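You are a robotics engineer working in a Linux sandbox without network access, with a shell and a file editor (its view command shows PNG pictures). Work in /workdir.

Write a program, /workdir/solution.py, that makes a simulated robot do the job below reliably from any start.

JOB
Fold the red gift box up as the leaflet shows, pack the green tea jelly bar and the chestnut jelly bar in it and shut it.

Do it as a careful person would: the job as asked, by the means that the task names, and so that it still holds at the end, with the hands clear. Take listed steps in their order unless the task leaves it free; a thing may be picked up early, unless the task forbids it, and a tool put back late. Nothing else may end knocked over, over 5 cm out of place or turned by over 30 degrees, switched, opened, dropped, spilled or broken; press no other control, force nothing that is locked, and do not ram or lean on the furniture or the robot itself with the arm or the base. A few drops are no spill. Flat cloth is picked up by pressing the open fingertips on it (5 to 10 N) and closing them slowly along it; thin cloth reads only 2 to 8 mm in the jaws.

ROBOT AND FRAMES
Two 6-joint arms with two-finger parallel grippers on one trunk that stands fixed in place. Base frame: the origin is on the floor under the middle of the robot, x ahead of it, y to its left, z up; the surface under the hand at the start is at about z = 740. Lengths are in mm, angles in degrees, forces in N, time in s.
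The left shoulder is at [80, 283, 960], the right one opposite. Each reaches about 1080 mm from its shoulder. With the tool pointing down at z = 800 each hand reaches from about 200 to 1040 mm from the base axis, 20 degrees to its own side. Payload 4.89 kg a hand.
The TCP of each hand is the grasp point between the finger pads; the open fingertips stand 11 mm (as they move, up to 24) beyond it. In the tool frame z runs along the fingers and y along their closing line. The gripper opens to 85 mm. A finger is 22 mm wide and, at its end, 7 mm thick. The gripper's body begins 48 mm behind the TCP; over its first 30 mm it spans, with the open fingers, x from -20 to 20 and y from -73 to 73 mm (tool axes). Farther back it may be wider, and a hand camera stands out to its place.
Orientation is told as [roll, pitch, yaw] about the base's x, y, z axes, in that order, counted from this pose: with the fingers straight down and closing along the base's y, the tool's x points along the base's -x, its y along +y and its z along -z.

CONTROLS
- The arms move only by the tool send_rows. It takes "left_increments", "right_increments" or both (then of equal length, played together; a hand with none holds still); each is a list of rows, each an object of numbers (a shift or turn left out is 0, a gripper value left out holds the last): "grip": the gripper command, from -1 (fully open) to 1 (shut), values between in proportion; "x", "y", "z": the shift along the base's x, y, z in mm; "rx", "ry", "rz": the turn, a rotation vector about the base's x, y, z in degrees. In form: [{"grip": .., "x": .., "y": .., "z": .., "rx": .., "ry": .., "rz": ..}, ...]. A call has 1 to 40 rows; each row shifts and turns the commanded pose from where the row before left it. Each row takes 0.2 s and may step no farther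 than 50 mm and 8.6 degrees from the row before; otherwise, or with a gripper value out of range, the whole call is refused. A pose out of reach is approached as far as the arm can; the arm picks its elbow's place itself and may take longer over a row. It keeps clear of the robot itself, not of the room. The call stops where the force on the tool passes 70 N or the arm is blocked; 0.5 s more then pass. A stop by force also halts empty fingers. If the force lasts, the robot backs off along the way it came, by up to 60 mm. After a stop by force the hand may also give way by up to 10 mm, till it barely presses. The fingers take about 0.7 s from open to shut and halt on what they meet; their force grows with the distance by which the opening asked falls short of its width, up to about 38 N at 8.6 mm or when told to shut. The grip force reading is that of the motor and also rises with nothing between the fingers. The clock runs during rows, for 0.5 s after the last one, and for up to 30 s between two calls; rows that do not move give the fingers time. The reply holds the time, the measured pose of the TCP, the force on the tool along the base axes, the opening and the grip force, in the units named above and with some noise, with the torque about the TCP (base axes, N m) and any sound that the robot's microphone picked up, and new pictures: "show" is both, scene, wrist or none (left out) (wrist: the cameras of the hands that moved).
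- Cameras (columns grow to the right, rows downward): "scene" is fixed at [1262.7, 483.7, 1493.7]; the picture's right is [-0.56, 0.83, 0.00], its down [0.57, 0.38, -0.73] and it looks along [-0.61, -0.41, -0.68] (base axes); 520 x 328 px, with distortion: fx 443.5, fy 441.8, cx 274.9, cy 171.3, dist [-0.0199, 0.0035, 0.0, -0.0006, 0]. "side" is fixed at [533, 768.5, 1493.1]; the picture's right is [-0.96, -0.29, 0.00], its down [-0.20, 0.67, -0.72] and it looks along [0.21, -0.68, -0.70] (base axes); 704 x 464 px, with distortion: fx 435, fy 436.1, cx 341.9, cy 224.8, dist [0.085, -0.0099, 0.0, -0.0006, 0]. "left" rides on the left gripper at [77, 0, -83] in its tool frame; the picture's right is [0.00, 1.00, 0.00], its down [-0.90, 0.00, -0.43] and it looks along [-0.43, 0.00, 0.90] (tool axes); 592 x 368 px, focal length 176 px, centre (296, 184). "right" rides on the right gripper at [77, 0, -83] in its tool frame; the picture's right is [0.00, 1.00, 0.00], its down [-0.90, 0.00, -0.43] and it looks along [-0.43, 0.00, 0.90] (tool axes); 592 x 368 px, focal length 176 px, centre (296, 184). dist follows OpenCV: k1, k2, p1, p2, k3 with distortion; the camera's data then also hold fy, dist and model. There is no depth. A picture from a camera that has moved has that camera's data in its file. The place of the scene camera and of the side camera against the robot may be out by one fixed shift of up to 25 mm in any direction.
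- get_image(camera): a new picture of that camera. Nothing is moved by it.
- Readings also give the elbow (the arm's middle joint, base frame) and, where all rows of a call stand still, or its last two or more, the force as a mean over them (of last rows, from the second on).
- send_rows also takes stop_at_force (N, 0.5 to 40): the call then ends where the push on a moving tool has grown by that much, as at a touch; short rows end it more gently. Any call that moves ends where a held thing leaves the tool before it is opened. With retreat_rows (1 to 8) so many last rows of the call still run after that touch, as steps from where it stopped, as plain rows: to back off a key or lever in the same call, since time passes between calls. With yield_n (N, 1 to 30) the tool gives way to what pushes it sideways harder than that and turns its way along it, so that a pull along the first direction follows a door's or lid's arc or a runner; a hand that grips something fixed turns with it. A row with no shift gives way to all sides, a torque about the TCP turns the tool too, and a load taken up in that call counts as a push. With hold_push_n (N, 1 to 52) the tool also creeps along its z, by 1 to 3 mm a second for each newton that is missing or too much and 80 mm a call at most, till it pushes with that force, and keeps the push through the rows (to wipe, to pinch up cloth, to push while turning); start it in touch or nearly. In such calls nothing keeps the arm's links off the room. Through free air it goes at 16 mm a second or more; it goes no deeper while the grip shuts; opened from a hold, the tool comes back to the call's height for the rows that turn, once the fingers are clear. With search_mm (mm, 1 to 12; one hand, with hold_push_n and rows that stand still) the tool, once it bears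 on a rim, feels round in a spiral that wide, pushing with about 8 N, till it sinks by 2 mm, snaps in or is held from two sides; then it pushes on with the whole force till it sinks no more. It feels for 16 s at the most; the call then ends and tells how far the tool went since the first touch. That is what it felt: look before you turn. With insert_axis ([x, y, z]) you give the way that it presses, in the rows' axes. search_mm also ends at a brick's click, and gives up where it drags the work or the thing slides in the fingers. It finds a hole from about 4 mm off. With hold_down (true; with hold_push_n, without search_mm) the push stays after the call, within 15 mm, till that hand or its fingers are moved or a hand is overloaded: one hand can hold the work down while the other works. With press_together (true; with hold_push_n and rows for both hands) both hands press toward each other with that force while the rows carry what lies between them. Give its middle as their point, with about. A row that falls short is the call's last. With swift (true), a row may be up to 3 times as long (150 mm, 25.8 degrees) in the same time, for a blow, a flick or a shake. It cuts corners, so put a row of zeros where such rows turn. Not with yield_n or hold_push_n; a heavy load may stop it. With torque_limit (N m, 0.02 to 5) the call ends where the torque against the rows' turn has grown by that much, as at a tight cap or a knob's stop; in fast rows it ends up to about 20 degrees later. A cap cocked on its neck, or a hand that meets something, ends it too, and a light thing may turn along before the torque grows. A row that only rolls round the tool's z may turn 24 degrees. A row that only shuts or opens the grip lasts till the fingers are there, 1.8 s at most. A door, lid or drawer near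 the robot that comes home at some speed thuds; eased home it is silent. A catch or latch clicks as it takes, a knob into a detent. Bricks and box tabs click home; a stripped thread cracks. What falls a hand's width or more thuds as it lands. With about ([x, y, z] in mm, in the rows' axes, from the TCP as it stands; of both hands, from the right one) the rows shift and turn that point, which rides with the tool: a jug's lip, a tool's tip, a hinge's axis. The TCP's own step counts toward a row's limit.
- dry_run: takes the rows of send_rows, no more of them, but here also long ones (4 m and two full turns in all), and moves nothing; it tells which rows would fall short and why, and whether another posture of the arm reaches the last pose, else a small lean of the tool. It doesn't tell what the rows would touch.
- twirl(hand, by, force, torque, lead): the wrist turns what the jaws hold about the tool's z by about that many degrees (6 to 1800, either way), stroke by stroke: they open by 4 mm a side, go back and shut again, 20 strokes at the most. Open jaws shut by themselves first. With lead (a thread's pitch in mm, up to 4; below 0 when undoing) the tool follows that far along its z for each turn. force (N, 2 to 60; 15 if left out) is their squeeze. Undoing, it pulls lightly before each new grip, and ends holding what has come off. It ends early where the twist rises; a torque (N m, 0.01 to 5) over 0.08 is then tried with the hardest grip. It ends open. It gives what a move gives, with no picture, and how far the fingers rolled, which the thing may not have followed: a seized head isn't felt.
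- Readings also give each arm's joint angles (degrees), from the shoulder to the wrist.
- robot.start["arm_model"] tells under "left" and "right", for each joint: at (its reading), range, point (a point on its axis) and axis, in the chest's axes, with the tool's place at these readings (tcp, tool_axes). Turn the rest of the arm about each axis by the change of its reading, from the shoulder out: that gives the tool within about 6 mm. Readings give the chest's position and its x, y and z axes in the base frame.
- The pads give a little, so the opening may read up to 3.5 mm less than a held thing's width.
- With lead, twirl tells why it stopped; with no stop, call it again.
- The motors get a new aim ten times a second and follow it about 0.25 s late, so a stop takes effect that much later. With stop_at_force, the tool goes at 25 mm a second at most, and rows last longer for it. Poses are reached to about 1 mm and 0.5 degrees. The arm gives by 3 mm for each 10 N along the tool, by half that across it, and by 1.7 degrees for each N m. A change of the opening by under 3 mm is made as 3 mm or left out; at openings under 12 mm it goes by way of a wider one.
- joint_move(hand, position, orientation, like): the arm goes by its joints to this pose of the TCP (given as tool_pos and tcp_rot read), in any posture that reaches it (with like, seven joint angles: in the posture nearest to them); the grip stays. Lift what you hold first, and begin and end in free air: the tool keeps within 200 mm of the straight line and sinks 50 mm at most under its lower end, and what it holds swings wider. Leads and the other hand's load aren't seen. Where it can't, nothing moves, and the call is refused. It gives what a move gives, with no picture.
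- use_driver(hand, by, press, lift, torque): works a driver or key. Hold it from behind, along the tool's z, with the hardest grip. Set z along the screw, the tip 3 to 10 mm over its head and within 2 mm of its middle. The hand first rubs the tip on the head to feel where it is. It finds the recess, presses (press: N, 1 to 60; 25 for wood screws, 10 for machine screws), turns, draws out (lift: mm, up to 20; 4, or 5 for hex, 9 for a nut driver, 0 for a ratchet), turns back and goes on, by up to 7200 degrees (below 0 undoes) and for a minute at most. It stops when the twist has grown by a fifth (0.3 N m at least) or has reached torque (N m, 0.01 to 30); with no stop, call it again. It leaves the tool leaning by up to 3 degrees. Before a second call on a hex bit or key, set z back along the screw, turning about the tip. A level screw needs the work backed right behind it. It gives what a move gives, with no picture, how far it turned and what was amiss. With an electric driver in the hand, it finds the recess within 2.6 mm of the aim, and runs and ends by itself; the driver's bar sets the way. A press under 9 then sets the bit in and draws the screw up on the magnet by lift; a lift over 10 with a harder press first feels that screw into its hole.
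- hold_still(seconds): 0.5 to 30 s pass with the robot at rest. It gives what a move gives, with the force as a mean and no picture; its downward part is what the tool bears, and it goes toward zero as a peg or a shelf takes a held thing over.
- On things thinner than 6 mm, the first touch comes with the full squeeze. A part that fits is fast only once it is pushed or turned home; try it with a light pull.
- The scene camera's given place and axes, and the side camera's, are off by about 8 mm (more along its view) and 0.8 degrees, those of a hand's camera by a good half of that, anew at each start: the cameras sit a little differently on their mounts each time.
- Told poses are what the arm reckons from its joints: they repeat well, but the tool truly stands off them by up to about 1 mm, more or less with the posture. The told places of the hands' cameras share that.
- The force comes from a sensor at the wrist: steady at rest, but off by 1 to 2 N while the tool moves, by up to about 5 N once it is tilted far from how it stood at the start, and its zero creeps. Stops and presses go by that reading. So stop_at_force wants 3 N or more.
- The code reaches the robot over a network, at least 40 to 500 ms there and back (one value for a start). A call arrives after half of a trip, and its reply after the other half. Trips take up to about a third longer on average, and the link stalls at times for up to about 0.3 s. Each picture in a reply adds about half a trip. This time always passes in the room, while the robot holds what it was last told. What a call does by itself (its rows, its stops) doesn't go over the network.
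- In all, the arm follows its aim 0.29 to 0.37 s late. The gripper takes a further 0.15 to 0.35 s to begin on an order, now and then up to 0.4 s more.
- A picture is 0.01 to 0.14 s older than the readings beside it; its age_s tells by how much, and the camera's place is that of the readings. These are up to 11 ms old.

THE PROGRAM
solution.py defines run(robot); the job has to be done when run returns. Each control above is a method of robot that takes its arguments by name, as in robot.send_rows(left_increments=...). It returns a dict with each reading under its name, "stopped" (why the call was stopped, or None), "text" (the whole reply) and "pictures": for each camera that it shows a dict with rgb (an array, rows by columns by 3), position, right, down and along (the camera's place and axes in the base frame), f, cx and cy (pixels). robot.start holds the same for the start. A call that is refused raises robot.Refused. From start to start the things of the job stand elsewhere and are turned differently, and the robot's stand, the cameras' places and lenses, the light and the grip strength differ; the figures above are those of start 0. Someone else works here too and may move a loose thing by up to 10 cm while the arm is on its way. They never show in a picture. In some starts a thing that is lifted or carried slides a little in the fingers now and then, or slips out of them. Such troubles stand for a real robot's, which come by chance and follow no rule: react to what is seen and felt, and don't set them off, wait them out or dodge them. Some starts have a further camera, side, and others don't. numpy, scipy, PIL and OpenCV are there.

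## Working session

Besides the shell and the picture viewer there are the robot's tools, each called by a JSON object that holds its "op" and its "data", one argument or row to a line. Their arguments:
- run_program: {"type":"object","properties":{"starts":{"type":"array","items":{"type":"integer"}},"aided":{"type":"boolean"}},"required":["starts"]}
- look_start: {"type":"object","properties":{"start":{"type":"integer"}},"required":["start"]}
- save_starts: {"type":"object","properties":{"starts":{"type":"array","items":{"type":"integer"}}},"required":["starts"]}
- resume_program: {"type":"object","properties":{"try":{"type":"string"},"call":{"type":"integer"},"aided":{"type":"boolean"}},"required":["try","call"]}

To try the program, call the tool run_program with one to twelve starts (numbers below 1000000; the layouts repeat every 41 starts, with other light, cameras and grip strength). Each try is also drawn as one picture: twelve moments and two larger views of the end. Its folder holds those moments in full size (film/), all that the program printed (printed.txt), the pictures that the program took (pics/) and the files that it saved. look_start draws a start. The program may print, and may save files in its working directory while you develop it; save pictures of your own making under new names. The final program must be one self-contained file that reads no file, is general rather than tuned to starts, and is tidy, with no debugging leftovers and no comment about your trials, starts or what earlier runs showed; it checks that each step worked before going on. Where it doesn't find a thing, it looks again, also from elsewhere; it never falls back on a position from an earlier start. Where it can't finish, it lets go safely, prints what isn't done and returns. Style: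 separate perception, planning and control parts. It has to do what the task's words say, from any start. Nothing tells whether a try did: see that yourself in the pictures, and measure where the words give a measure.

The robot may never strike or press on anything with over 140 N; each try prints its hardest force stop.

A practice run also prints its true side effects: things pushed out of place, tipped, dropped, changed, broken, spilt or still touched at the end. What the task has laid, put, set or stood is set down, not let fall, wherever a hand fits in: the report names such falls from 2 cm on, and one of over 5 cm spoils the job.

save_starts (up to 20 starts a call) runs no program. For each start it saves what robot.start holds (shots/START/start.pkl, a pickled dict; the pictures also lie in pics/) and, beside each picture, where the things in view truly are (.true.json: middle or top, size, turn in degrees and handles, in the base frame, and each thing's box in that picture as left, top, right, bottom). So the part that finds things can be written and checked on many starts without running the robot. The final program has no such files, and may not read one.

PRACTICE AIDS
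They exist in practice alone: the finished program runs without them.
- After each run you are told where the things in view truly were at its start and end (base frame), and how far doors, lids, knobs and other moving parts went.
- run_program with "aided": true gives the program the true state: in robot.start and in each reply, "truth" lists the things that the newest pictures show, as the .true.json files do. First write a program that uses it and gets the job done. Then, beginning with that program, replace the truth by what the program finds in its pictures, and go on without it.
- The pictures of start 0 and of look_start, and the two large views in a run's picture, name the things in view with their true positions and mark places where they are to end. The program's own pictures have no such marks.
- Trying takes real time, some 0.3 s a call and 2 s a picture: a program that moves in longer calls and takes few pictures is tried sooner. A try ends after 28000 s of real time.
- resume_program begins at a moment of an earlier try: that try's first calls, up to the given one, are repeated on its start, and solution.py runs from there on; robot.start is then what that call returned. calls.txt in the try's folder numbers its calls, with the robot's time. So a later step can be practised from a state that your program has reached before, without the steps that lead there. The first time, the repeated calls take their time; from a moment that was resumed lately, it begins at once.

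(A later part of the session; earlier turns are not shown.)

```bash
cd /workdir; cat src/30_sight.py
```

```text
# ======================================================================================
# Perception: the known shapes are fitted to the outlines that the hand cameras see.
# ======================================================================================

class View:
    """One picture of a hand's camera, sorted by colour."""

    def __init__(self, hand, picture):
        self.hand = hand
        self.position = vec(*picture["position"])
        self.axes = np.stack([picture[key] for key in ("right", "down", "along")], 1)
        self.focal, self.middle = picture["f"], vec(picture["cx"], picture["cy"]) - 0.5
        self.rgb = np.asarray(picture["rgb"], np.float32)
        red, green, blue = cv2.split(cv2.GaussianBlur(self.rgb, (0, 0), 0.7))
        total = red + green + blue + 30
        blueness = (blue - red) / total
        bluish = blueness[(blueness > 0.01) & (total > 250)]
        blueness -= (np.median(bluish) if len(bluish) > 2000 else 0.08) - 0.1       # takes the colour cast out
        self.masks = {
            "red": ((red - 2 * green + blue) / total > 0.08) & (blueness < -0.12),
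            "green": ((green - red) / total > 0.03) & ((green - blue) / total > 0.06),
            "yellow": ((green - blue) / total > 0.13) & (red > green) & (red < 2 * green - blue),
            "mat": (blueness > 0.045) & (blue > green) & (total > 90),
            "hand": (blueness < 0.005) & (total < 230),
        }

    def camera(self, mount):
        """Place and axes, with the mount's error (a shift and a small turn) taken out."""
        return (self.position + self.axes @ mount[:3],
                self.axes @ Rotation.from_rotvec(mount[3:], degrees=True).as_matrix())

    def project(self, points, mount):
        position, axes = self.camera(mount)
        seen = (points - position) @ axes
        return self.middle + self.focal * seen[..., :2] / np.maximum(seen[..., 2:], 10.0)

    def votes(self, colour):
        """For each pixel: 1 where it shows that colour, -1 where it shows what the thing would hide."""
        behind = self.masks["mat"] if colour == "red" else self.masks["mat"] | self.masks["red"]
        return self.masks[colour].astype(np.float32) - behind


def sample(image, pixels):
    pixels = pixels.astype(np.float32)
    return cv2.remap(image, pixels[..., 0], pixels[..., 1], cv2.INTER_LINEAR)


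def paint(shape, outlines):
    """A mask of the convex hulls of the outlines, given as (column, row)."""
    mask = np.zeros(shape, np.uint8)
    for outline in outlines:
        cv2.fillConvexPoly(mask, cv2.convexHull(np.round(16 * outline).astype(np.int32)), 1, shift=4)
    return mask


def outline_marks(view, outlines, colour, reach):
    """Looks for the thing's edge across its expected outline.

    Gives for each edge point found the corners it lies between, how far between them, the outline's
    normal and the point itself; and at how many places the outline was looked for.
    """
    covered = paint(view.rgb.shape[:2], outlines).astype(np.float32)
    ends, shares, normals, first = [], [], [], 0
    for outline in outlines:
        hull = cv2.convexHull(outline.astype(np.float32), returnPoints=False)[:, 0]
        for a, b in zip(hull, np.roll(hull, -1)):
            along = outline[b] - outline[a]
            length = np.linalg.norm(along)
            if 5 < length < 1000:
                for share in np.linspace(2.5 / length, 1 - 2.5 / length, int(length / 3)):
                    ends.append((first + a, first + b))
                    shares.append([share])
                    normals.append(vec(along[1], -along[0]) / length)
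        first += len(outline)
    ends, shares = np.array(ends, int).reshape(-1, 2), np.reshape(shares, (-1, 1))
    normals, corners = np.reshape(normals, (-1, 2)), np.concatenate(outlines)
    points = corners[ends[:, 0]] * (1 - shares) + corners[ends[:, 1]] * shares
    free = np.all((points > 4) & (points < vec(*covered.shape[::-1]) - 5), 1)
    if not free.any():
        return ends[free], shares[free], normals[free], points[free], 0
    free &= sample(covered, points[:, None] + normals[:, None] * vec(1.8, 3, 5)[:, None]).max(1) < 0.5
    ends, shares, normals, points = ends[free], shares[free], normals[free], points[free]
    if not free.any():
        return ends, shares, normals, points, 0

    steps = np.arange(-reach - 2.5, reach + 2.6, 0.5)
    lines = points[:, None] + normals[:, None] * steps[:, None]
    shown = view.masks[colour].astype(np.float32)
    votes = sample(shown - (1 - shown) * ~view.masks["hand"], lines)
    tint = sample(view.rgb @ TINTS[colour].astype(np.float32), lines)
    inner, outer = slice(None, -10), slice(10, None)
    drop = (tint[:, 3:-7] - tint[:, 7:-3]) * (votes[:, inner] > 0.5) * (votes[:, outer] < -0.5)
    best = np.argmax(drop * (1 - 0.4 * np.abs(steps[5:-5]) / reach), 1)
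    found = drop[np.arange(len(best)), best] > 10
    edge = np.take_along_axis(tint, best[:, None] + np.arange(11), 1)
    inside = np.clip((edge - edge[:, -1:]) / np.maximum(edge[:, :1] - edge[:, -1:], 1), 0, 1)
    offsets = steps[best] + 0.5 * (inside.sum(1) - 0.5)
    marks = ends, shares, normals, points + normals * offsets[:, None]
    return (*(values[found] for values in marks), int(np.count_nonzero(np.all(votes[:, (0, -1)], 1))))


TINTS = {"red": vec(1, 0, -1), "green": vec(-0.5, 1, -0.5), "yellow": vec(0, 1, -1)}
CELL = 4.0                              # of the maps of the table top


def map_cells(middle, reach):
    """A square of points on the table top, rows along x and columns along y."""
    steps = np.arange(-int(reach / CELL), int(reach / CELL) + 1) * CELL
    return middle + np.stack([*np.meshgrid(steps, steps, indexing="ij"), np.zeros((len(steps),) * 2)], -1)


class Eyes:
    """Finds the table, the box and the bars; knows the table's height and how the cameras sit."""

    def __init__(self, table_height):
        self.height = table_height
        self.mounts = {hand: np.zeros(6) for hand in HAND.values()}
        self.agreement = 0.0            # of the last outline fitted

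    def _mapped(self, view, image, cells):
        return sample(image.astype(np.float32), view.project(cells, self.mounts[view.hand]))

    def _outlines(self, view, parts, frame):
        return [view.project(frame.to_base(part), self.mounts[view.hand]) for part in parts]

    def search(self, views, parts, colour, middle, reach, yaws, within=None):
        """The frame, up to `reach` from the middle, whose shape covers most of that colour."""
        middle, shapes = vec(*middle[:2], self.height), {}
        for view in views:
            camera = view.camera(self.mounts[view.hand])[0] - middle
            for yaw in yaws:
                turned = [part @ turn(yaw).T for part in parts]
                shapes[view, yaw] = [(camera + (part - camera) * camera[2] / (camera[2] - part[:, 2:]))[:, 1::-1] / CELL
                                     for part in turned]
        half = min(150, int(max(np.abs(outline).max() for shape in shapes.values() for outline in shape)) + 1)
        cells = map_cells(middle, reach + half * CELL)
        maps = {view: self._mapped(view, view.votes(colour), cells) for view in views}
        places = cells[half:-half, half:-half]
        best = 0.0, None
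        for yaw in yaws:
            stencils = {view: paint((2 * half + 1,) * 2, [outline + half for outline in shapes[view, yaw]])
                        for view in views}
            scores = sum(cv2.matchTemplate(maps[view], stencil.astype(np.float32), cv2.TM_CCORR)
                         for view, stencil in stencils.items())
            if within:
                scores = scores * within(places)
            if scores.max() > best[0]:
                best = scores.max(), Frame(places[np.unravel_index(scores.argmax(), scores.shape)], yaw)
        return best[1]

    def _fit(self, views, colour, model, values, spreads, reaches):
        """Adjusts the values of model(values) -> (parts in the base frame, mounts) to the edges seen.

        Gives them with the share of the visible outline that agrees.
        """
        first, values, agreeing, tried = vec(*values), vec(*values), 0, 0
        for reach in reaches:
            parts, mounts = model(values)
            marks = [outline_marks(view, [view.project(part, mounts[view.hand]) for part in parts], colour, reach)
                     for view in views]

            def misses(trial):
                parts, mounts = model(trial)
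                corners, gaps = np.concatenate(parts), []
                for view, (ends, shares, normals, points, _) in zip(views, marks):
                    pixels = view.project(corners, mounts[view.hand])
                    expected = pixels[ends[:, 0]] * (1 - shares) + pixels[ends[:, 1]] * shares
                    gaps.append(np.sum((expected - points) * normals, 1))
                return np.concatenate(gaps)

            gaps = misses(values)
            slopes = np.stack([(misses(values + 0.05 * unit) - gaps) / 0.05 for unit in np.eye(len(values))], 1)
            step, stiffness = np.zeros(len(values)), 1 / vec(*spreads) ** 2
            for _ in range(8):
                weights = 1 / (1 + ((gaps + slopes @ step) * 6 / reach) ** 2)
                step = -np.linalg.solve(slopes.T @ (slopes * weights[:, None]) + np.diag(stiffness),
                                        slopes.T @ (gaps * weights) + stiffness * (values - first))
            values = values + step
            agreeing, tried = np.count_nonzero(np.abs(gaps + slopes @ step) < 1.2), sum(m[-1] for m in marks)
        return values, agreeing / max(tried, 25)

    def calibrate(self, views, frame, felt=False):
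        """Learns the cameras' mounts and, unless it was felt, the table's height from the flat blank."""
        flat = box_parts({})

        def model(values):
            placed = Frame((*values[:2], values[3]), values[2])
            return [placed.to_base(part) for part in flat], dict(zip(HAND.values(), values[4:].reshape(2, 6)))

        values = [*frame.origin[:2], frame.yaw, self.height, *np.concatenate(list(self.mounts.values()))]
        spreads = [100, 100, 30, 0.01 if felt else 20] + 2 * [3, 3, 3, 0.4, 0.4, 0.4]
        values, agreement = self._fit(views, "red", model, values, spreads, (12, 8, 5, 3, 3))
        if agreement < 0.65:
            return None
        self.height, self.mounts = values[3], model(values)[1]
        return Frame((*values[:2], self.height), values[2])

    def refine(self, views, shape, colour, frame, folds, loose=()):
        """Fits the frame and the folds named; gives None where the outline does not agree."""
        def model(values):
            placed = Frame((*values[:2], self.height), values[2])
            return [placed.to_base(part) for part in shape({**folds, **dict(zip(loose, values[3:]))})], self.mounts

        values = [*frame.origin[:2], frame.yaw] + [folds.get(name, 0.0) for name in loose]
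        values, agreement = self._fit(views, colour, model, values, [30, 30, 10] + [2] * len(loose), (8, 5, 3, 3))
        self.agreement = agreement
        if agreement < 0.55:
            return None
        folds.update(zip(loose, values[3:]))
        return Frame((*values[:2], self.height), values[2])

    def _likeliest_angle(self, views, frame, folds, name):
        """Tries a fold at all angles; keeps the expected one unless the pictures speak against it."""
        expected, votes = folds.get(name, 0.0), [view.votes("red") for view in views]

        def score(angle):
            parts = box_parts({**folds, name: angle})
            return sum(float(np.sum(vote * paint(vote.shape, self._outlines(view, parts, frame))))
                       for view, vote in zip(views, votes)) - 1.5 * abs(angle - expected)
        return max([expected, *range(-50 if "ear" in name else 0, 131, 10)], key=score)

    def box(self, views, frame, folds, unsure=()):
        """Finds the box near where it was; corrects the angles in `folds` that are named as unsure."""
        for reach, yaws in ((24, range(-6, 7, 3)), (140, range(-45, 46, 3))):
            found = self.search(views, box_parts(folds), "red", frame.origin, reach, frame.yaw + vec(*yaws))
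            if found is None:
                continue
            angles = dict(folds)
            found = self.refine(views, box_parts, "red", found, angles) or found
            for name in unsure:
                angles[name] = self._likeliest_angle(views, found, angles, name)
            found = self.refine(views, box_parts, "red", found, angles, unsure)
            if found and (self.agreement > 0.8 or reach > 100):
                folds.update(angles)
                return found
        return None

    def bar(self, views, colour, middle, reach, within=None):
        yaws = np.arange(-180, 0, 7.5)
        found = self.search(views, bar_parts(), colour, middle, reach, yaws, within)
        found = found and self.search(views, bar_parts(), colour, found.origin, 24, yaws, within)
        return found and self.refine(views, bar_parts, colour, found, {})

    def table(self, views, blank):
        """Maps the free part of the table top: the mat, and what lies flat or small on it."""
        middle = vec(700, 0, self.height)
        cells = map_cells(middle, 720)
        mat = np.max([self._mapped(view, view.masks["mat"], cells) for view in views], 0) > 0.5
        mat = ndimage.binary_opening(mat, iterations=2)
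        free = mat | (paint(mat.shape, [(blank.to_base(part) - cells[0, 0])[:, 1::-1] / CELL
                                        for part in box_parts({})]) > 0)
        labels, _ = ndimage.label(ndimage.binary_closing(free, iterations=2))
        free = labels == np.bincount(labels[labels > 0], minlength=1).argmax()
        free = ndimage.binary_fill_holes(ndimage.binary_closing(free, np.ones((13, 13))))
        return Table(cells[0, 0], free)


class Table:
    """Where on the table top there is room."""

    def __init__(self, corner, free):
        self.corner = corner
        self.clearance = CELL * ndimage.distance_transform_edt(np.pad(free, 1))[1:-1, 1:-1]
        starts = free.argmax(0)
        first = int(np.median(starts[free.any(0)]))
        self.near = corner[0] + CELL * first
        beyond = ~free[first + 40:]
        self.ends = np.where(free[first + 40], self.near + CELL * (39 + beyond.argmax(0)), np.inf)

    def _index(self, values, axis):
        return np.clip(np.round((values - self.corner[axis]) / CELL).astype(int), 0, len(self.ends) - 1)

    def room(self, points):
        """How far points lie from the table's edge and from what stands on it."""
        return self.clearance[self._index(points[..., 0], 0), self._index(points[..., 1], 1)]

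    def far(self, ys):
        """How far along x the table is free at each y."""
        return self.ends[self._index(ys, 1)]
```

```bash
cd /workdir; cat src/40_plan.py src/50_hands.py
```

```text
# ======================================================================================
# Planning: where the box is to lie, and the paths of the hands. A path is a list of
# (TCP position, tool axes[, opening]) in the base frame. Nothing here moves the robot.
# ======================================================================================

SQUARE = -90.0                          # the box's yaw with its front toward the robot
EASY_X = 590.0                          # where both hands get at the box best
RIGHT, BACK = vec(1, 0, 0), vec(0, 1, 0)


def tip(gap=0.0):
    """The point between the fingertips' ends, in the tool frame, at an opening."""
    return vec(0, 0, np.sqrt(57.5 ** 2 - (gap / 2 - 5.7) ** 2) - 33.2)


TIP = tip()


def tool_axes(camera, up=UP):
    """Tool axes with the fingers pointing against `up` and the camera toward `camera`."""
    z = -np.asarray(up, float) / np.linalg.norm(up)
    x = camera - z * (camera @ z)
    x = x / np.linalg.norm(x)
    return np.stack([x, np.cross(z, x), z], 1)


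def outward(side, lean=0.0):
    """Tool axes in the box frame, with the camera and the lean toward the hand's own side."""
    return tool_axes(side * RIGHT, vec(side * sin(lean), 0, cos(lean)))


def overview_pose(side, x, height, y=220):
    return vec(x, -side * y, height + 390), DOWN, 85


def look_pose(side, middle):
    return Frame(middle, SQUARE).pose((side * 110, 0, 215), outward(side, 30), TIP, 0)


class Places:
    """Where the box lies for each stage, between the table's edge and what stands behind."""

    def __init__(self, table, height):
        def behind(y):
            return table.far(y + np.arange(-100, 101, CELL)).min()

        y = max(np.arange(-60, 61, 20), key=lambda y: min(behind(y) - table.near, 500) - 0.2 * abs(y))
        near, far = table.near, behind(y)
        if far - near > 478:
            tray = min(max(EASY_X, near + 190), far - 298)
        else:
            tray = min(near + 139, far - 298)   # the inner wall's edge stands well out over the table's
        lid = min(far - 365, max(EASY_X - 55, near + 38))
        shut = max(lid, min(EASY_X - 30, far - 275))
        self.tray, self.lid, self.shut = (Frame((x, y, height), SQUARE) for x in (tray, lid, shut))


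def blank_rim():
    """Points along the convex outline of the flat blank."""
    corners = cv2.convexHull(np.concatenate(box_parts({}))[:, :2].astype(np.float32))[:, 0]
    rim = np.concatenate([np.linspace(a, b, 12) for a, b in zip(corners, np.roll(corners, -1, 0))])
    return np.pad(rim, ((0, 0), (0, 1)))


def sweep(start, goal, table):
    """The frames through which the flat blank is slid and turned to the goal."""
    middle, rim, angle = vec(0, 55, 0), blank_rim(), wrap(goal.yaw - start.yaw)
    angle += np.clip(0.4 * angle, -9, 9)    # the fingertips slip a little
    frames = [start]
    for share in np.linspace(0, 1, int(abs(angle) / 8) + 3)[1:]:
        yaw = start.yaw + share * angle
        origin = (1 - share) * start.to_base(middle) + share * goal.to_base(middle) - turn(yaw) @ middle
        points = Frame(origin, yaw).to_base(rim)
        origin[0] += min(max(0.0, table.near - points[:, 0].min()), (table.far(points[:, 1]) - points[:, 0]).min() - 15)
        frames.append(Frame(origin, yaw))
    return frames


def sweep_paths(frames):
    """The paths of both hands' fingertips on the blank, for one stroke; half way they lie abreast."""
    if abs(frames[-1].yaw - frames[0].yaw) > 110:
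        frames = frames[:len(frames) // 2 + 1]
    to_box, paths = frames[len(frames) // 2].axes.T, {}
    for side, hand in HAND.items():
        way = to_box @ vec(0, -side, 0)
        axes = tool_axes(to_box @ vec(-0.3, -side, 0), UP + 0.2 * way)
        paths[hand] = [frame.pose(104 * way + CARD * UP, axes, TIP, 0) for frame in frames]
    return paths


def raised(path, height):
    return [(position + height * UP, *rest) for position, *rest in path]


def leeway(points, frames, places):
    """How far points keep from the blank on its way and from where the fingers work beside the box."""
    gaps = []
    for frame, width in [(frame, 143) for frame in frames] + [(places.tray, 190), (places.lid, 190)]:
        beyond = np.abs(frame.from_base(points)[..., :2] - (0, 55)) - (width, 229)
        gaps.append(np.linalg.norm(np.maximum(beyond, 0), axis=-1))
    return np.min(gaps, 0)


def parking_place(side, bar, frames, places, table):
    """The nearest place on the bar's own side where it is out of the way."""
    spots = map_cells(places.tray.to_base((side * 400, 30, 0)), 170)[::2, ::2].reshape(-1, 3)
    cost = (np.linalg.norm(spots - bar.origin, axis=1) + 10 * np.maximum(0, 90 - leeway(spots, frames, places))
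            + 20 * np.maximum(0, 70 - table.room(spots)))
    return Frame(spots[cost.argmin()], SQUARE)


def as_gripped(side, bar):
    """The bar's frame, turned by half a turn where that takes the camera away from the table's middle."""
    easy = SQUARE + 35 * side
    return Frame(bar.origin, easy + wrap(bar.yaw - easy, 180))


def bar_pose(bar, height, *gap):
    """The hand on a bar whose underside is that high."""
    return bar.pose((0, 0, 8 + height), tool_axes(-BACK), tip(BAR[0]), *gap)


def bar_slot(box, side):
    return Frame(box.to_base((side * 32.5, 2, 0)), box.yaw)


def carry_path(bar, box, side):
    """Takes a bar low over the table to the box, and over its wall to above its place."""
    start, path = box.from_base(bar.origin), []
    if side * start[0] > 170:
        path = [bar_pose(bar, 12)]
        path += [bar_pose(Frame(box.to_base((x, 2, 0)), box.yaw), 12) for x in (start[0], side * 160)]
        bar = Frame(box.to_base((side * 160, 2, 0)), box.yaw)
    return path + [bar_pose(bar, 66), bar_pose(bar_slot(box, side), 66)]


class Panel:
    """The paths that raise a panel lying on the table, with the narrow face of the shut fingers."""

    def __init__(self, box, edge, out, depth):
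        self.box, self.edge, self.out, self.depth = box, vec(*edge, 0), out, depth
        self.axes, self.lead, self.clear = tool_axes(out), TIP - vec(11, 0, 0), depth + 35

    def at(self, beyond, height):
        return self.box.pose(self.edge + beyond * self.out + height * UP, self.axes, self.lead, 0)

    def on_arc(self, angle, short, sink=0.0):
        """The fingertip at an angle round the crease, that much short of the panel's edge."""
        radius = self.depth - short
        return self.at(radius * cos(angle) - self.depth, radius * sin(angle) - sink)

    def flick(self, top):
        """Lifts the edge by friction until the crease gives, so that it stays a little off the table."""
        return [self.at(self.depth * (cos(a) - 1) - 4.5 + 1.5 * a / top, self.depth * sin(a))
                for a in (0, 3, 9, *np.linspace(16, top, int(top / 8) - 1))]

    def fold(self, peak):
        """Folds the raised panel over to the peak, for card springs back by about half."""
        path = [self.at(4, 1), self.at(-1.8, 1)] + [self.on_arc(a, 2, 6) for a in (12, 17, 23, 30, 37, 45)]
        path += [self.on_arc(60, 8, 3), self.on_arc(75, 11)]
        path += [self.on_arc(a, 8, -1) for a in np.arange(90, peak, 15)] + [self.on_arc(peak, 7, -1)] * 2
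        return path + [self.on_arc(a, 7, -2) for a in np.arange(peak - 20, 80, -20)] + [
            self.at(30 - self.depth, self.depth + 12), self.at(30 - self.depth, self.clear)]


def ear_path(box, side, end, stand):
    """Folds an ear (end: -1 front, 1 back) of a side that stands at that angle.

    The jaws turn it in like a fork, then pinch it against the side to set the crease.
    """
    up, inward = vec(side * cos(stand), 0, sin(stand)), vec(-side * sin(stand), 0, cos(stand))
    hinge, away = vec(side * 91, end * 62.25, CARD / 2), end * BACK

    def jaws(beyond, inside, height, gap, twist):
        axes = tool_axes(-away * cos(twist) - inward * sin(twist), up)
        return box.pose(hinge + height * up + beyond * away + inside * inward, axes, TIP, gap)

    def fork(angle, height=28, gap=5):
        return jaws(42 * cos(angle), 42 * sin(angle), height, gap, angle)

    def tongs(beyond, gap, clear=6, height=26):
        return jaws(beyond, gap / 2 - clear, height, gap, 90 - 90 * end)

    path = [jaws(31, -17, 85, 62, 14), jaws(31, -17, 28, 62, 14), jaws(33, -12, 28, 42, 14), jaws(36, -5, 28, 26, 14),
            jaws(39, 3, 28, 14, 14), fork(14), fork(14)]
    path += [fork(a) for a in (*range(21, 125, 8), *range(125, 70, -8))]
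    path += [fork(70, 28, 20), fork(70, 80, 20), tongs(47, 53, 17, 80)]
    path += [tongs(47, 53, 17), tongs(20, 53, 17), tongs(0, 53, 17), tongs(-12, 44, 15), tongs(-24, 32, 9)]
    path += [tongs(-28, 24, 5), tongs(-28, 16, 3)] + [tongs(-28, 10, 1)] * 5
    path += [tongs(-28, 18, 1), tongs(-28, 26, 0), tongs(-28, 34, 0), tongs(-20, 42, 0), tongs(0, 42, 1),
             tongs(18, 42, 3), tongs(18, 42, 3, 85)]
    return path


FRONT_GAP = 46                          # of the jaws that bring the front wall up


def front_path(box):
    """The right hand folds the raised inner wall over, brings the front wall up and turns to straddle it."""
    corner = tip(FRONT_GAP) + vec(-11, -FRONT_GAP / 2 - 3.5, 0)

    def at(y, z, camera=-BACK):
        return box.pose((29, y, z), tool_axes(camera), corner, FRONT_GAP)

    def on_arc(angle, radius, sink):
        return at(-119 - radius * cos(angle), radius * sin(angle) - sink)

    def on_inner_wall(wall):
        y, z = vec(-64.5, CARD / 2) + sum(length * vec(-cos(wall + angle), sin(wall + angle))
                                          for length, angle in ((52, 0), (5, 15), (36, 83)))
        return at(y, z)

    path = [at(-178, 8), at(-178, 3), at(-171, 3)] + [on_arc(a, 51, 6) for a in (12, 17, 23, 30, 37, 45)]
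    path += [on_arc(60, 44, 3), on_arc(75, 39, 0), on_arc(88, 38, 0)]
    return path + [on_inner_wall(a) for a in np.linspace(16, 90, 14)] + [at(-25, 62), at(-25, 62, RIGHT)]


def creased_front_path(box, start):
    """Brings up a front wall that has sprung back to that angle, with the lower finger of leaning jaws."""
    def at(wall, lean, above=0.0):
        axes = tool_axes(RIGHT, vec(0, -sin(lean), cos(lean)))
        point = (40, -66 - 46 * cos(wall), 46 * sin(wall) + above)
        return box.pose(point, axes, tip(FRONT_GAP) + (0, FRONT_GAP / 2, 0), FRONT_GAP)

    start = max(start - 25, 12)
    return [at(start, 38, 110), at(start, 38)] + [at(wall, 38) for wall in np.linspace(start, 90, 10)] + [at(90, 0)]


def straddle_path(box, stages):
    """The right hand's jaws across the front wall, from (outer finger's y, inner finger's y, height)."""
    return [box.pose((40, (outer + inner) / 2, z), outward(1), tip(inner - outer), inner - outer)
            for outer, inner, z in stages for _ in range(2)]


def ridge_pose(box, height, x=-55):
    """The left hand's shut fingers across the top of the front wall, tipped so as to bear on the inner wall."""
    return box.pose((x, -60, height), tool_axes(-BACK, vec(-0.5, 0.18, 1)), TIP + (0, 7, 0), 0)


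def lid_point(x, wall, lid, along, inside=0.0):
    """A point of the lid, for the folds of the back wall and of the lid."""
    def ray(angle):
        return vec(0, cos(angle), sin(angle))
    return vec(x, 64.5, CARD / 2) + 52.1 * ray(wall) + along * ray(wall + lid) + inside * ray(wall + lid + 90)


def wing_pose(box, wall, gap, above=0.0):
    """The right hand on the right wing, which serves as a handle for the back wall.

    It starts leaning away from the robot, the less the farther off the box is.
    """
    slope = np.interp(box.origin[0], (400, 590), (48, 68)) + 0.93 * wall
    point = lid_point(87.5, wall, 0, 62, 15) + above * UP
    return box.pose(point, tool_axes(-BACK, vec(0, cos(slope), sin(slope))), TIP, gap)


def lid_pose(box, wall, lid, x=68, along=None):
    """The right hand's shut fingers, from the side, against the lid's outer face.

    They bear close to the lid's crease until the back wall stands, or the wings would catch on the ears.
    """
    axes = tool_axes(-BACK, vec(sin(60), 0, cos(60)))
    normal = vec(0, sin(wall + lid), -cos(wall + lid))
    depth = min(axes @ vec(a, b, -c) @ normal for a in (-11, 11) for b in (-7, 7) for c in (0, 22))
    along = along or np.interp(lid, (10, 30, 45, 54, 58), (8, 18, 32, 58, 82))
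    return box.pose(lid_point(x, wall, lid, along, depth - CARD / 2), axes, TIP, 0)


def lid_paths(box, wall, lid):
    """The right hand goes beside the open lid; then under it, to stand the back wall up and tip the lid over."""
    wall, lid = np.clip(wall, 26, 80), np.clip(lid, 10, 45)
    entry = lid_pose(box, wall - 6, 0, x=130, along=35)
    return raised([entry], 130) + [entry], (
        [lid_pose(box, wall - 6, 0, along=35)] + [lid_pose(box, a, lid, along=8) for a in np.linspace(wall + 10, 90, 11)]
        + [lid_pose(box, 90, a) for a in np.linspace(lid, 60, 15)])


def stop_pose(box, off=0.0, height=30):
    """The left hand's shut fingers against the front wall, in line with the right hand's push."""
    return box.pose((60, -65.5 - off, height), tool_axes(-BACK, vec(0, -0.65, 1)), TIP - (11, 0, 0), 0)


def tuck_pose(box, lid, flap, along=30, off=0.0):
    """The left hand's shut fingers against the flap's outer face."""
    angle = 90 + lid + flap
    point = (lid_point(-5, 90, lid, 122.1) + along * vec(0, cos(angle), sin(angle))
             + (CARD / 2 + off) * vec(0, sin(angle), -cos(angle)))
    return box.pose(point, tool_axes(-BACK, vec(-0.1, -0.5, 1)), TIP - (11, 0, 0), 0)


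# ======================================================================================
# Control: paths become rows for the arms.
# ======================================================================================

def between(start, path, step, turn_step):
    """Fills a path of (position, axes[, opening]) with poses one row apart."""
    (here, axes), poses = start, []
    for there, new_axes, *gap in path:
        twist = Rotation.from_matrix(new_axes @ axes.T).as_rotvec(degrees=True)
        count = int(max(1, np.ceil(np.linalg.norm(there - here) / step - 1e-6),
                        np.ceil(np.linalg.norm(twist) / turn_step - 1e-6)))
        for part in np.arange(1, count + 1) / count:
            turned = Rotation.from_rotvec(part * twist, degrees=True).as_matrix() @ axes
            poses.append((here + part * (there - here), turned, *gap))
        here, axes = there, new_axes
    return poses


def rows_along(start, poses):
    (here, axes), rows = start, []
    for there, new_axes, *gap in poses:
        twist = Rotation.from_matrix(new_axes @ axes.T).as_rotvec(degrees=True)
        rows.append(dict(zip(("x", "y", "z", "rx", "ry", "rz"), map(float, (*(there - here), *twist)))))
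        if gap:
            rows[-1]["grip"] = float(np.clip(1 - gap[0] / 42.5, -1, 1))
        here, axes = there, new_axes
    return rows


class Hands:
    """Turns paths into rows and keeps track of what the arms were told."""

    def __init__(self, robot):
        self.robot, self.reply = robot, robot.start
        self.aim = {hand: self.pose(hand) for hand in HAND.values()}
        self.clicks = 0

    def pose(self, hand):
        tilt = Rotation.from_euler("xyz", self.reply[hand + "_tcp_rot"], degrees=True)
        return vec(*self.reply[hand + "_tool_pos"]), tilt.as_matrix() @ DOWN

    def point(self, hand, tool_point):
        position, axes = self.pose(hand)
        return position + axes @ tool_point

    def force(self, hand):
        return vec(*self.reply[hand + "_wrist_force"])

    def gap(self, hand):
        return self.reply[hand + "_finger_gap"]

    def move_both(self, paths, step=45.0, turn_step=8.4, rest=0, settle=False, restarts=3, exact=True, **options):
        """Plays a path for each hand named; tells whether a touch ended it.

        With settle the path ends in free air, and the next one starts from the pose measured there.
        Card that leaves the jaws ends a call; the path is then taken up again, that many times.
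        """
        rest = max(rest, 2 * settle)
        left = {hand: between(self.aim[hand], path, step, turn_step) for hand, path in paths.items()}
        while True:
            count = min(40, max(map(len, left.values())) + rest)
            rows = {hand + "_increments": (rows_along(self.aim[hand], poses) + [{"x": 0.0}] * 40)[:count]
                    for hand, poses in left.items()}
            self.reply = self.robot.send_rows(**rows, **options)
            self.clicks += str(self.reply.get("heard", "")).count("click")
            stopped = self.reply["stopped"] or ""
            if "left the tool" in stopped and restarts:
                restarts -= 1
                done = int(re.search(r"row (\d+)", stopped).group(1))
                self.aim.update({hand: self.pose(hand) for hand in paths})
                left = {hand: between(self.aim[hand], poses[min(done, len(poses)) - 1:], step, turn_step)
                        for hand, poses in left.items()}
                continue
            if stopped:
                self.aim.update({hand: self.pose(hand) for hand in paths})
                if "stop_at_force" in options:
                    return True
                raise Failed("the arm met something: " + stopped)
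            short = [str(why) for key, why in self.reply.items() if "out of reach" in key]
            if short and exact:
                self.aim.update({hand: self.pose(hand) for hand in paths})
                raise Failed("the arm cannot get there: " + short[0])
            for hand, poses in left.items():
                if poses:
                    self.aim[hand] = poses[:count][-1][:2]
                self._follow(hand, options.get("hold_push_n"), options.get("insert_axis"))
            left = {hand: poses[count:] for hand, poses in left.items()}
            if not any(left.values()):
                break
        if settle:
            self.aim.update({hand: self.pose(hand) for hand in paths})
        return False

    def _follow(self, hand, push, way):
        """Corrects the aim where the robot crept on by itself or fell short."""
        (aim, axes), there = self.aim[hand], self.pose(hand)[0]
        if push:
            way = vec(*way)
            give = (0.15 + 0.15 * (way @ axes[:, 2]) ** 2) * max(0.0, -self.force(hand) @ way)
            self.aim[hand] = (aim + way * ((there - aim) @ way + give), axes)

    def move(self, hand, path, **options):
        return self.move_both({hand: path}, **options)

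    def shift(self, hand, by, **options):
        here, axes = self.aim[hand]
        return self.move(hand, [(here + by, axes)], **options)

    def touch(self, hand, by, force=3.0):
        """Moves slowly till the hand meets something; tells whether it did."""
        axes = self.aim[hand][1]
        met = self.shift(hand, by, step=2.0, stop_at_force=force)
        self.aim[hand] = (self.aim[hand][0], axes)
        return met

    def push(self, hand, way, newtons, path=(), rest=0, **options):
        """Keeps up a push along `way` while the hand follows the path."""
        self.move(hand, path, rest=rest, hold_push_n=newtons, insert_axis=[float(v) for v in way], **options)
        return -self.force(hand) @ way

    def press(self, hand, newtons):
        """Presses straight down and keeps pressing while the other hand works."""
        return self.push(hand, -UP, newtons, rest=5, hold_down=True)

    def pictures(self, hands):
        """A new picture from each of these hands, which are at rest."""
        return [View(hand, self.robot.get_image(camera=hand)["pictures"][hand]) for hand in hands]
```

```bash
cd /workdir; cat src/60_job.py src/70_run.py
```

```text
# ======================================================================================
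# The job: each step is done, looked at, and done again if it did not work.
# ======================================================================================

TRIES = 3


class Job:
    def __init__(self, robot):
        self.hands, self.eyes = Hands(robot), Eyes(ROUGH_TABLE_HEIGHT)
        self.table = self.places = self.box = None
        self.folds, self.bars = {}, {}

    def steps(self):
        return [
            ("find the box and the bars", self.survey),
            ("lay the blank square to the robot", self.lay_out),
            ("fold the left side up", lambda: self.fold_side(-1)),
            ("fold the right side up", lambda: self.fold_side(1)),
            ("fold the left ears in", lambda: self.fold_ears(-1)),
            ("fold the right ears in", lambda: self.fold_ears(1)),
            ("fold the front wall over and lock its tabs", self.fold_front),
            ("crease the left wing", lambda: self.fold_wing(-1)),
            ("crease the right wing", lambda: self.fold_wing(1)),
            ("crease the flap", self.fold_flap),
            ("fold the back wall up", self.fold_back),
            ("pack the " + BARS[-1][0], lambda: self.pack(-1)),
            ("pack the " + BARS[1][0], lambda: self.pack(1)),
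            ("shut the lid", self.shut),
        ]

    # ---- looking

    def view_from(self, poses):
        paths = {HAND[side]: [pose] for side, pose in poses.items()}
        self.hands.move_both(paths, settle=True)
        return self.hands.pictures(paths)

    def overview(self, x=None, y=220):
        x = self.table.near + 270 if x is None else x
        return self.view_from({side: overview_pose(side, x, self.eyes.height, y) for side in HAND})

    def other_views(self):
        """Pictures of the whole table, from one place after another."""
        for ahead, y in ((270, 220), (170, 330), (380, 300)):
            yield self.overview(self.table.near + ahead, y)

    def find_anywhere(self, views, folds):
        middle = (700, 0) if self.table is None else (self.table.near + 280, 0)
        yaws = SQUARE + np.arange(-60, 61, 4) if folds else np.arange(-180, 180, 4)
        return self.eyes.search(views, box_parts(folds), "red", middle, 360, yaws)

    def look(self, sides=HAND, hoped=None, feared=None):
        """Finds the box anew; given the folds' angles that may have come about, it also sees what they are."""
        guesses = [{**self.folds, **angles} for angles in (hoped, feared) if angles] + [dict(self.folds)]

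        def best(views, anywhere):
            fits = []
            for folds in guesses:
                start = self.find_anywhere(views, folds) if anywhere else self.box
                found = start and self.eyes.box(views, start, folds, list(hoped or ()))
                if found:
                    fits.append((self.eyes.agreement + 0.02 * (folds is guesses[0]), found, folds))
            return max(fits, key=lambda fit: fit[0], default=None)

        middle = self.box.to_base((0, 20 if self.folds.get("back wall") else 55, 0))
        middle[0] = min(middle[0], self.places.tray.origin[0] + 100)
        fit = best(self.view_from({side: look_pose(side, middle) for side in sides}), False)
        if fit is None and len(sides) == 2:
            fit = next(filter(None, (best(views, True) for views in self.other_views())), None)
        if fit is None:
            raise Failed("the box is not to be seen as it should be")
        _, self.box, self.folds = fit

    def find_bar(self, side, views=None):
        """Finds a bar anywhere on the table."""
        def on_table(points):
            return self.table.room(points) > 10

        middle = (self.table.near + 320, -side * 200)
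        bar = views and self.eyes.bar(views, BARS[side][1], middle, 400, on_table)
        others = self.other_views()
        while not bar:
            views = next(others, None)
            if views is None:
                raise Failed(f"the {BARS[side][0]} is not to be seen")
            bar = self.eyes.bar(views, BARS[side][1], middle, 400, on_table)
        self.bars[side] = bar

    def survey(self):
        """Maps the table, feels its height, and learns from the flat blank how the cameras sit."""
        hands, eyes = self.hands, self.eyes
        hands.move_both({hand: [(vec(*here[:2], eyes.height + 390), axes)] for hand, (here, axes) in hands.aim.items()})
        for stations in (((470, 220), (700, 220)), ((420, 330), (600, 150), (780, 300)), ((520, 160), (660, 360))):
            far = [view for x, y in stations for view in self.overview(x, y)]
            blank = self.find_anywhere(far, {})
            blank = blank and eyes.calibrate(far, blank)
            if not blank:
                continue
            self.table = eyes.table(far, blank)
            middle = blank.to_base((0, 55, 0))
            middle[:2] = min(middle[0], self.table.near + 300), np.clip(middle[1], -80, 80)
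            near = self.view_from({side: look_pose(side, middle) for side in HAND})
            blank = eyes.calibrate(far + near, blank)
            if blank and self.feel_table(blank):
                self.box = eyes.calibrate(far + near, blank, felt=True)
                if self.box:
                    self.table = eyes.table(far, self.box)
                    self.places = Places(self.table, eyes.height)
                    return
        raise Failed("the flat box is not to be seen")

    def feel_table(self, blank):
        """Touches the blank's floor; tells whether it was at about the height seen."""
        hands, eyes = self.hands, self.eyes
        spot = blank.origin
        side = -1 if spot[1] > 0 else 1
        above = [Frame(spot, SQUARE).pose((0, 0, z), outward(side), TIP, 0) for z in (120, 40)]
        hands.move_both({HAND[side]: above, HAND[-side]: [overview_pose(-side, 550, eyes.height, 420)]}, settle=True)
        hands.shift(HAND[side], -26 * UP, step=5.0, stop_at_force=4)
        met = hands.touch(HAND[side], -30 * UP)
        felt = hands.point(HAND[side], TIP)[2] - CARD
        hands.move(HAND[side], above[:1], settle=True)
        if met and abs(felt - eyes.height) < 14:
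            eyes.height = felt
            return True
        return False

    # ---- trying again

    def back_off(self):
        """Sets down a bar that is held, loosens the jaws and takes both hands up."""
        hands, paths = self.hands, {}
        for hand in HAND.values():
            hands.aim[hand] = hands.pose(hand)
            if self.holds_bar(hand):
                hands.shift(hand, -90 * UP, step=5, stop_at_force=4, exact=False)
            here, axes = hands.aim[hand]
            gap = hands.gap(hand) + (12 if hands.reply[hand + "_grip_force"] > 5 else 0)
            paths[hand] = [(here, axes, gap)] * 4 + [(vec(*here[:2], max(here[2], self.eyes.height + 190)), axes)]
        hands.move_both(paths, step=25, settle=True, exact=False)

    def until(self, done, action, check, tries=TRIES):
        for _ in range(tries):
            if done():
                return
            try:
                action()
            except Failed as trouble:
                print("Backing off:", trouble)
                self.back_off()
            check()
        if not done():
            raise Failed("it did not work in several tries")

    def fold(self, action, wanted, along=None, sprung=None):
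        """Does a fold till it shows.

        wanted holds (least, expected, most) for each angle, along the angles that change with them,
        and sprung the angles to which the card goes back if it does not catch.
        """
        def done():
            return all(least <= self.folds.get(name, 0) <= most for name, (least, _, most) in wanted.items())

        hoped = {**{name: angles[1] for name, angles in wanted.items()}, **(along or {})}
        self.until(done, action, lambda: self.look(hoped=hoped, feared=sprung))

    # ---- laying the blank out

    def lay_out(self):
        def in_the_way():
            frames = sweep(self.box, self.places.tray, self.table)
            return [side for side, bar in self.bars.items()
                    if leeway(bar.to_base(bar_parts()[0]), frames, self.places).min() < 12]

        def done():
            goal = self.places.tray
            return (abs(wrap(self.box.yaw - goal.yaw)) < 4.5 and np.linalg.norm(self.box.origin - goal.origin) < 25
                    and not in_the_way())

        def action():
            frames, blocking = sweep(self.box, self.places.tray, self.table), in_the_way()
            for side in blocking:
                self.park(side, parking_place(side, self.bars[side], frames, self.places, self.table))
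            if not blocking:
                self.slide_blank(frames)

        def check():
            for views in self.other_views():
                found = self.find_anywhere(views, {})
                found = found and self.eyes.box(views, found, {})
                if found:
                    self.box = found
                    for side in BARS:
                        self.find_bar(side, views)
                    return
            raise Failed("the flat box is not to be seen")

        check()
        self.until(done, action, check, tries=8)

    def slide_blank(self, frames):
        """Presses both hands' fingertips on the blank, which then slides over the mat with them."""
        hands, paths = self.hands, sweep_paths(frames)
        hands.move_both({hand: raised(path[:1], 200) for hand, path in paths.items()}, settle=True)
        found = self.eyes.box(hands.pictures(paths), self.box, {})
        if found is None or np.linalg.norm(found.origin - self.box.origin) > 10:
            raise Failed("the blank is not where it was")
        hands.move_both({hand: raised(path[:1], 12) for hand, path in paths.items()})
        heights = dict.fromkeys(paths, -1.0)
        for _ in range(2):
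            hands.move_both({hand: raised(path[:1], heights[hand]) for hand, path in paths.items()}, step=4, rest=2)
            for hand in paths:
                heights[hand] += GIVE * (hands.force(hand)[2] - 13)
        if min(hands.force(hand)[2] for hand in paths) < 6:
            raise Failed("the fingers met no card")
        hands.move_both({hand: raised(path, heights[hand]) for hand, path in paths.items()}, step=30)
        hands.move_both({hand: raised(path[-1:], 120) for hand, path in paths.items()})

    # ---- bars

    def pick(self, side):
        """Grips a bar across its width, after a look from right above it; gives its frame as gripped."""
        hands, hand = self.hands, HAND[side]
        bar = as_gripped(side, self.bars[side])
        hands.move(hand, [bar_pose(bar, 170, 85)])
        height = 70
        for _ in range(2 * TRIES):
            seen = self.eyes.bar(self.view_from({side: bar_pose(bar, height, 72)}), BARS[side][1], bar.origin, 130)
            if seen is None:
                raise Failed(f"the {BARS[side][0]} is not where it was")
            before, bar = bar, as_gripped(side, seen)
            moved = np.linalg.norm(bar.origin - before.origin) > 12
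            if height < 70 and not moved:
                break
            height = 70 if moved else 26
            if moved:
                hands.move(hand, [bar_pose(before, height, 72)])
        hands.move(hand, [bar_pose(bar, 26, 72)], rest=1)
        if hands.move(hand, [bar_pose(bar, 0)], step=5, stop_at_force=8):
            raise Failed(f"the fingers came down on something at the {BARS[side][0]}")
        hands.move(hand, [bar_pose(bar, 0, 48)], rest=5)
        self.check_grip(hand)
        return bar

    def holds_bar(self, hand):
        return 48.5 < self.hands.gap(hand) < 57 and self.hands.reply[hand + "_grip_force"] > 5

    def check_grip(self, hand):
        if not self.holds_bar(hand):
            raise Failed("the bar is not in the jaws")

    def carry(self, hand, path, place, height):
        """Carries the bar to above a place and sets it down; if it will not go down, takes it back."""
        hands, start = self.hands, self.hands.aim[hand]
        hands.move(hand, path, step=30, rest=1, restarts=0)
        self.check_grip(hand)
        if height > 12 and hands.move(hand, [bar_pose(place, 10)], step=5, stop_at_force=5, restarts=0):
            if hands.pose(hand)[0][2] > bar_pose(place, 30)[0][2]:
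                hands.move(hand, path[::-1], step=30, rest=1, restarts=0)
                self.set_down(hand, start)
                raise Failed("the bar met the box's wall")
        self.set_down(hand, bar_pose(place, 0))

    def set_down(self, hand, pose):
        hands = self.hands
        hands.move(hand, [(pose[0] - 5 * UP, pose[1])], step=2, stop_at_force=3, restarts=0)
        hands.move(hand, [(*hands.aim[hand], 58)], rest=3)
        hands.shift(hand, 110 * UP, step=25)

    def park(self, side, place):
        bar = self.pick(side)
        self.carry(HAND[side], [bar_pose(bar, 12), bar_pose(place, 12)], place, 12)

    def packed(self, side):
        """Tells whether a bar lies on the box's floor, clear of the flap and the wings."""
        corners = self.box.from_base(self.bars[side].to_base(bar_parts()[0]))
        return (side * corners[:, 0]).min() > 0 and np.all(np.abs(corners[:, :2] - (0, 2)) < (80, 57))

    def pack(self, side):
        hands, hand = self.hands, HAND[side]

        def action():
            self.look()
            bar = self.pick(side)
            self.carry(hand, carry_path(bar, self.box, side), bar_slot(self.box, side), 66)

        def check():
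            slot = bar_slot(self.box, side)
            hands.move(hand, [bar_pose(slot, 190, 85)])
            views = self.view_from({side: bar_pose(slot, 130, 85)})
            self.box = self.eyes.box(views, self.box, self.folds) or self.box
            bar = self.eyes.bar(views, BARS[side][1], slot.origin, 70)
            if bar:
                self.bars[side] = bar
            else:
                self.find_bar(side)

        self.until(lambda: self.packed(side), action, check, tries=5)

    # ---- folding

    def hold(self, side, spot, place, lean=(0.36, 0)):
        """One hand presses the box down at a spot and slides it to its place; the other takes a last look."""
        hands, hand = self.hands, HAND[side]
        axes, spot = tool_axes(side * RIGHT, vec(side * lean[0], lean[1], 1)), vec(*spot, 0)
        hands.move(hand, [self.box.pose(spot + z * UP, axes, TIP, 0) for z in (140, 75)], rest=1)
        self.look([-side])
        hands.move(hand, [self.box.pose(spot + z * UP, axes, TIP) for z in (75, 13)])
        if not hands.touch(hand, -16 * UP, 4):
            raise Failed("the fingers met no card")
        way = self.slide(hand, place)
        hands.press(hand, 24)
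        self.look([-side])
        if np.linalg.norm((self.box.from_base(hands.point(hand, TIP)) - spot)[:2]) > 12 + 0.5 * way:
            raise Failed("the box is not held where it should be")

    def slide(self, hand, place):
        """Slides the box to a place with the fingertips that touch it; tells how far that is."""
        hands, way = self.hands, (place.origin - self.box.origin) * (1, 1, 0)
        length = np.linalg.norm(way)
        if length > 6:
            hands.push(hand, -UP, 14, rest=4)
            here, axes = hands.aim[hand]
            there = here + 1.25 * way       # the fingertips slip a little
            hands.move(hand, [(there + 1.5 * way / length, axes)] * 2 + [(there, axes)], step=15)
            self.box = Frame(self.box.origin + way, self.box.yaw)
        return length

    def let_go(self, side):
        self.hands.shift(HAND[side], 125 * UP)

    def flick(self, hand, panel, top=40):
        """Feels for the table and the panel's edge, then lifts the edge."""
        hands = self.hands

        def fingertip():
            return self.box.from_base(hands.point(hand, panel.lead)) - panel.edge

        def resistance():
            return (hands.force(hand) - free) @ self.box.axes @ panel.out

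        hands.move(hand, [panel.at(5, panel.clear), panel.at(5, 7)], settle=True)
        free = hands.force(hand)
        on_table = hands.move(hand, [panel.at(5, -4)], step=2, stop_at_force=3)
        panel.edge[2] += fingertip()[2] if on_table else 0
        sink = 1.5 if on_table else 4
        for _ in range(TRIES):
            for reach in (4, 7, 10):
                hands.move(hand, [panel.at(5, -sink)] * (reach == 4) + [panel.at(-reach, -sink)], step=4, rest=1)
                if resistance() > 7:
                    break
            else:
                raise Failed("the fingers met no edge")
            panel.edge += (fingertip() @ panel.out + 0.6) * panel.out
            hands.move(hand, panel.flick(top))
            lifted = resistance() > 1.5
            hands.move(hand, [panel.at(8, panel.depth * sin(top)), panel.at(8, 6)], settle=True)
            if lifted:
                return
        raise Failed("the edge did not come up")

    def raise_panel(self, side, name, panel, peak):
        if self.folds.get(name, 0) < 10:
            self.flick(HAND[side], panel)
        else:
            self.hands.move(HAND[side], [panel.at(8, panel.clear), panel.at(8, 6)], settle=True)
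        self.hands.move(HAND[side], panel.fold(peak))
        self.let_go(-side)

    def fold_side(self, side):
        name = HAND[side] + " side"

        def action():
            self.hold(-side, (-side * 25, 0), self.places.tray)
            self.raise_panel(side, name, Panel(self.box, (side * 143, 0), side * RIGHT, 52), 180)
        self.fold(action, {name: (75, 86, 100)}, {f"{HAND[side]} {end} ear": -38 for end in ("front", "back")})

    def fold_ears(self, side):
        ears = {1: HAND[side] + " back ear", -1: HAND[side] + " front ear"}

        def action():
            self.hold(-side, (-side * 25, 0), self.box)
            for end, name in ears.items():
                if self.folds[name] < 80:
                    self.hands.move(HAND[side], ear_path(self.box, side, end, 86))
            self.let_go(-side)
        self.fold(action, {name: (80, 92, 106) for name in ears.values()}, {HAND[side] + " side": 86})

    def fold_front(self):
        hands = self.hands

        def action():
            self.hold(-1, (0, 45), self.places.tray, lean=(0.3, 0.27))
            wall, top, inner = (self.folds.get(name, 0) for name in ("front wall", "wall top", "inner wall"))
            panel = Panel(self.box, (0, -172), -BACK, 53)
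            hands.move("right", [self.box.pose((70, -160, 110), panel.axes, TIP)])
            if wall + top + inner < 10:
                self.flick("right", panel, top=50)
                self.box = Frame(self.box.to_base((0, panel.edge[1] + 172, 0)), self.box.yaw)
            box = self.box
            if wall + top + inner < 115:
                hands.move("right", [panel.at(8, 6)] + front_path(box))
                hands.move("right", straddle_path(box, [(-73, -28, 52)]), step=6)
            else:
                hands.move("right", creased_front_path(box, wall), step=25)
            hands.move("right", straddle_path(box, [(-65.5, -27, 45), (-65.5, -35, 35)]), step=6)
            here, axes = hands.aim["left"]
            hands.move("left", [(here + 95 * UP, axes), ridge_pose(box, 125, -100)], settle=True)
            hands.move("right", straddle_path(box, [(-65.5, -44, 28), (-65.5, -52, 23), (-65.5, -58, 21)]), step=6)
            hands.move("left", [ridge_pose(box, 75), ridge_pose(box, 61)], settle=True)
            self.lock_tabs(box)
            hands.move("left", [ridge_pose(box, 75), ridge_pose(box, 140, -120)])
            hands.move("right", straddle_path(box, [(-75, -45, 21), (-75, -45, 21), (-75, -45, 120)]))

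        self.fold(action, {"front wall": (84, 90, 96), "wall top": (60, 87, 115), "inner wall": (70, 92, 120)},
                  {f"{hand} side": 89 for hand in HAND.values()}, {"front wall": 51, "wall top": 38, "inner wall": 72})
        self.folds.update({f"{hand} front ear": 90 for hand in HAND.values()})

    def lock_tabs(self, box):
        """Presses the wall down while the jaws narrow it, till the tabs click into the floor."""
        hands, heard = self.hands, self.hands.clicks
        for loose, tight in ((7.5, 4.4), (6.0, 2.5), (9.0, 5.5)):
            for gap, heights in ((loose, (50, 47, 45)), (tight, (44, 42, 40))):
                hands.move("right", [(*hands.aim["right"], gap)], rest=2)
                for height in heights:
                    hands.move("left", [ridge_pose(box, height)], step=4, rest=1)
                    if hands.clicks >= heard + 2:
                        return
                    if hands.force("left")[2] > 32:
                        break
            hands.move("left", [ridge_pose(box, 60)], step=6)
            hands.move("right", [(*hands.aim["right"], 14)], rest=2)

    def fold_wing(self, side):
        name = HAND[side] + " wing"

        def action():
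            self.hold(-side, (-side * 25, 180), self.places.lid)
            self.raise_panel(side, name, Panel(self.box, (side * 133.5, 194), side * RIGHT, 46), 180)
        self.fold(action, {name: (80, 92, 105)})

    def fold_flap(self):
        def action():
            self.hold(-1, (-25, 180), self.places.lid)
            panel = Panel(self.box, (20, 283.5), BACK, 44.8)
            self.hands.move("right", [self.box.pose((110, 265, 105), panel.axes, TIP)])
            self.raise_panel(1, "flap", panel, 120)
            self.hands.shift("right", self.box.axes @ vec(100, -30, 60))
        self.fold(action, {"flap": (45, 62, 90)})

    def fold_back(self):
        hands = self.hands

        def action():
            self.hold(-1, (-25, 0), self.places.lid, lean=(0.36, -0.2))
            box, start = self.box, self.folds.get("back wall", 0)
            hands.move("right", [wing_pose(box, start, 26, 110), wing_pose(box, start, 26, 50)], settle=True)
            hands.move("right", [wing_pose(box, start, gap) for gap in (26, 12, 0)], step=20, rest=3)
            hands.move("right", [wing_pose(box, wall, 0) for wall in (*np.arange(start, 90, 5), *range(90, 44, -5))]
                       + [wing_pose(box, 45, 24)] * 4 + [wing_pose(box, 45, 24, 70)], settle=True)
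            hands.shift("right", box.axes @ vec(60, -40, 30))
            self.slide("left", self.places.shut)
            self.let_go(-1)
        self.fold(action, {"back wall": (22, 35, 75)}, {"lid": 0})

    def shut(self):
        hands = self.hands

        def action():
            self.look()
            box = self.box
            beside, over = lid_paths(box, self.folds["back wall"], self.folds["lid"])
            hands.move_both({"right": beside, "left": [stop_pose(box, 25, 150), stop_pose(box, 15)]}, settle=True)
            hands.move("left", [stop_pose(box)], step=8)
            hands.move("right", over, step=20)
            hands.move("left", [stop_pose(box, 45, 35), stop_pose(box, 50, 160), tuck_pose(box, 60, 50, off=45),
                                tuck_pose(box, 60, 50, off=12)], settle=True)
            hands.move("left", [tuck_pose(box, 60, flap) for flap in range(50, 117, 11)])
            stages = [(62, 116, 30), (64, 116, 30), (67, 116, 30), (70, 116, 30), (73, 114, 24), (76, 108, 18)]
            hands.move_both({"right": [lid_pose(box, 90, stage[0]) for stage in stages],
                             "left": [tuck_pose(box, *stage) for stage in stages]})
            hands.move("left", [tuck_pose(box, 76, 108, 18, off=15), tuck_pose(box, 60, 50, off=50)])
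            hands.move("right", [lid_pose(box, 90, lid) for lid in (80, 84, 88, 91)], step=3, rest=1, stop_at_force=8)
            hands.shift("right", 90 * UP, step=15)

        self.fold(action, {"back wall": (84, 89, 95), "lid": (85, 91, 98), "flap": (75, 88, 105)},
                  sprung={"back wall": 48, "lid": 34, "flap": 48})
        self.overview()


def run(robot):
    job = Job(robot)
    steps = job.steps()
    for index, (what, step) in enumerate(steps):
        try:
            step()
        except (Failed, robot.Refused) as trouble:
            print(f"Could not {what}: {trouble}.")
            print("Not done:", "; ".join(name for name, _ in steps[index:]) + ".")
            try:
                job.back_off()
            except (Failed, robot.Refused) as trouble:
                print("The hands are not clear:", trouble)
            return
    print("The box is folded, both bars are in it and the lid is shut.")
```

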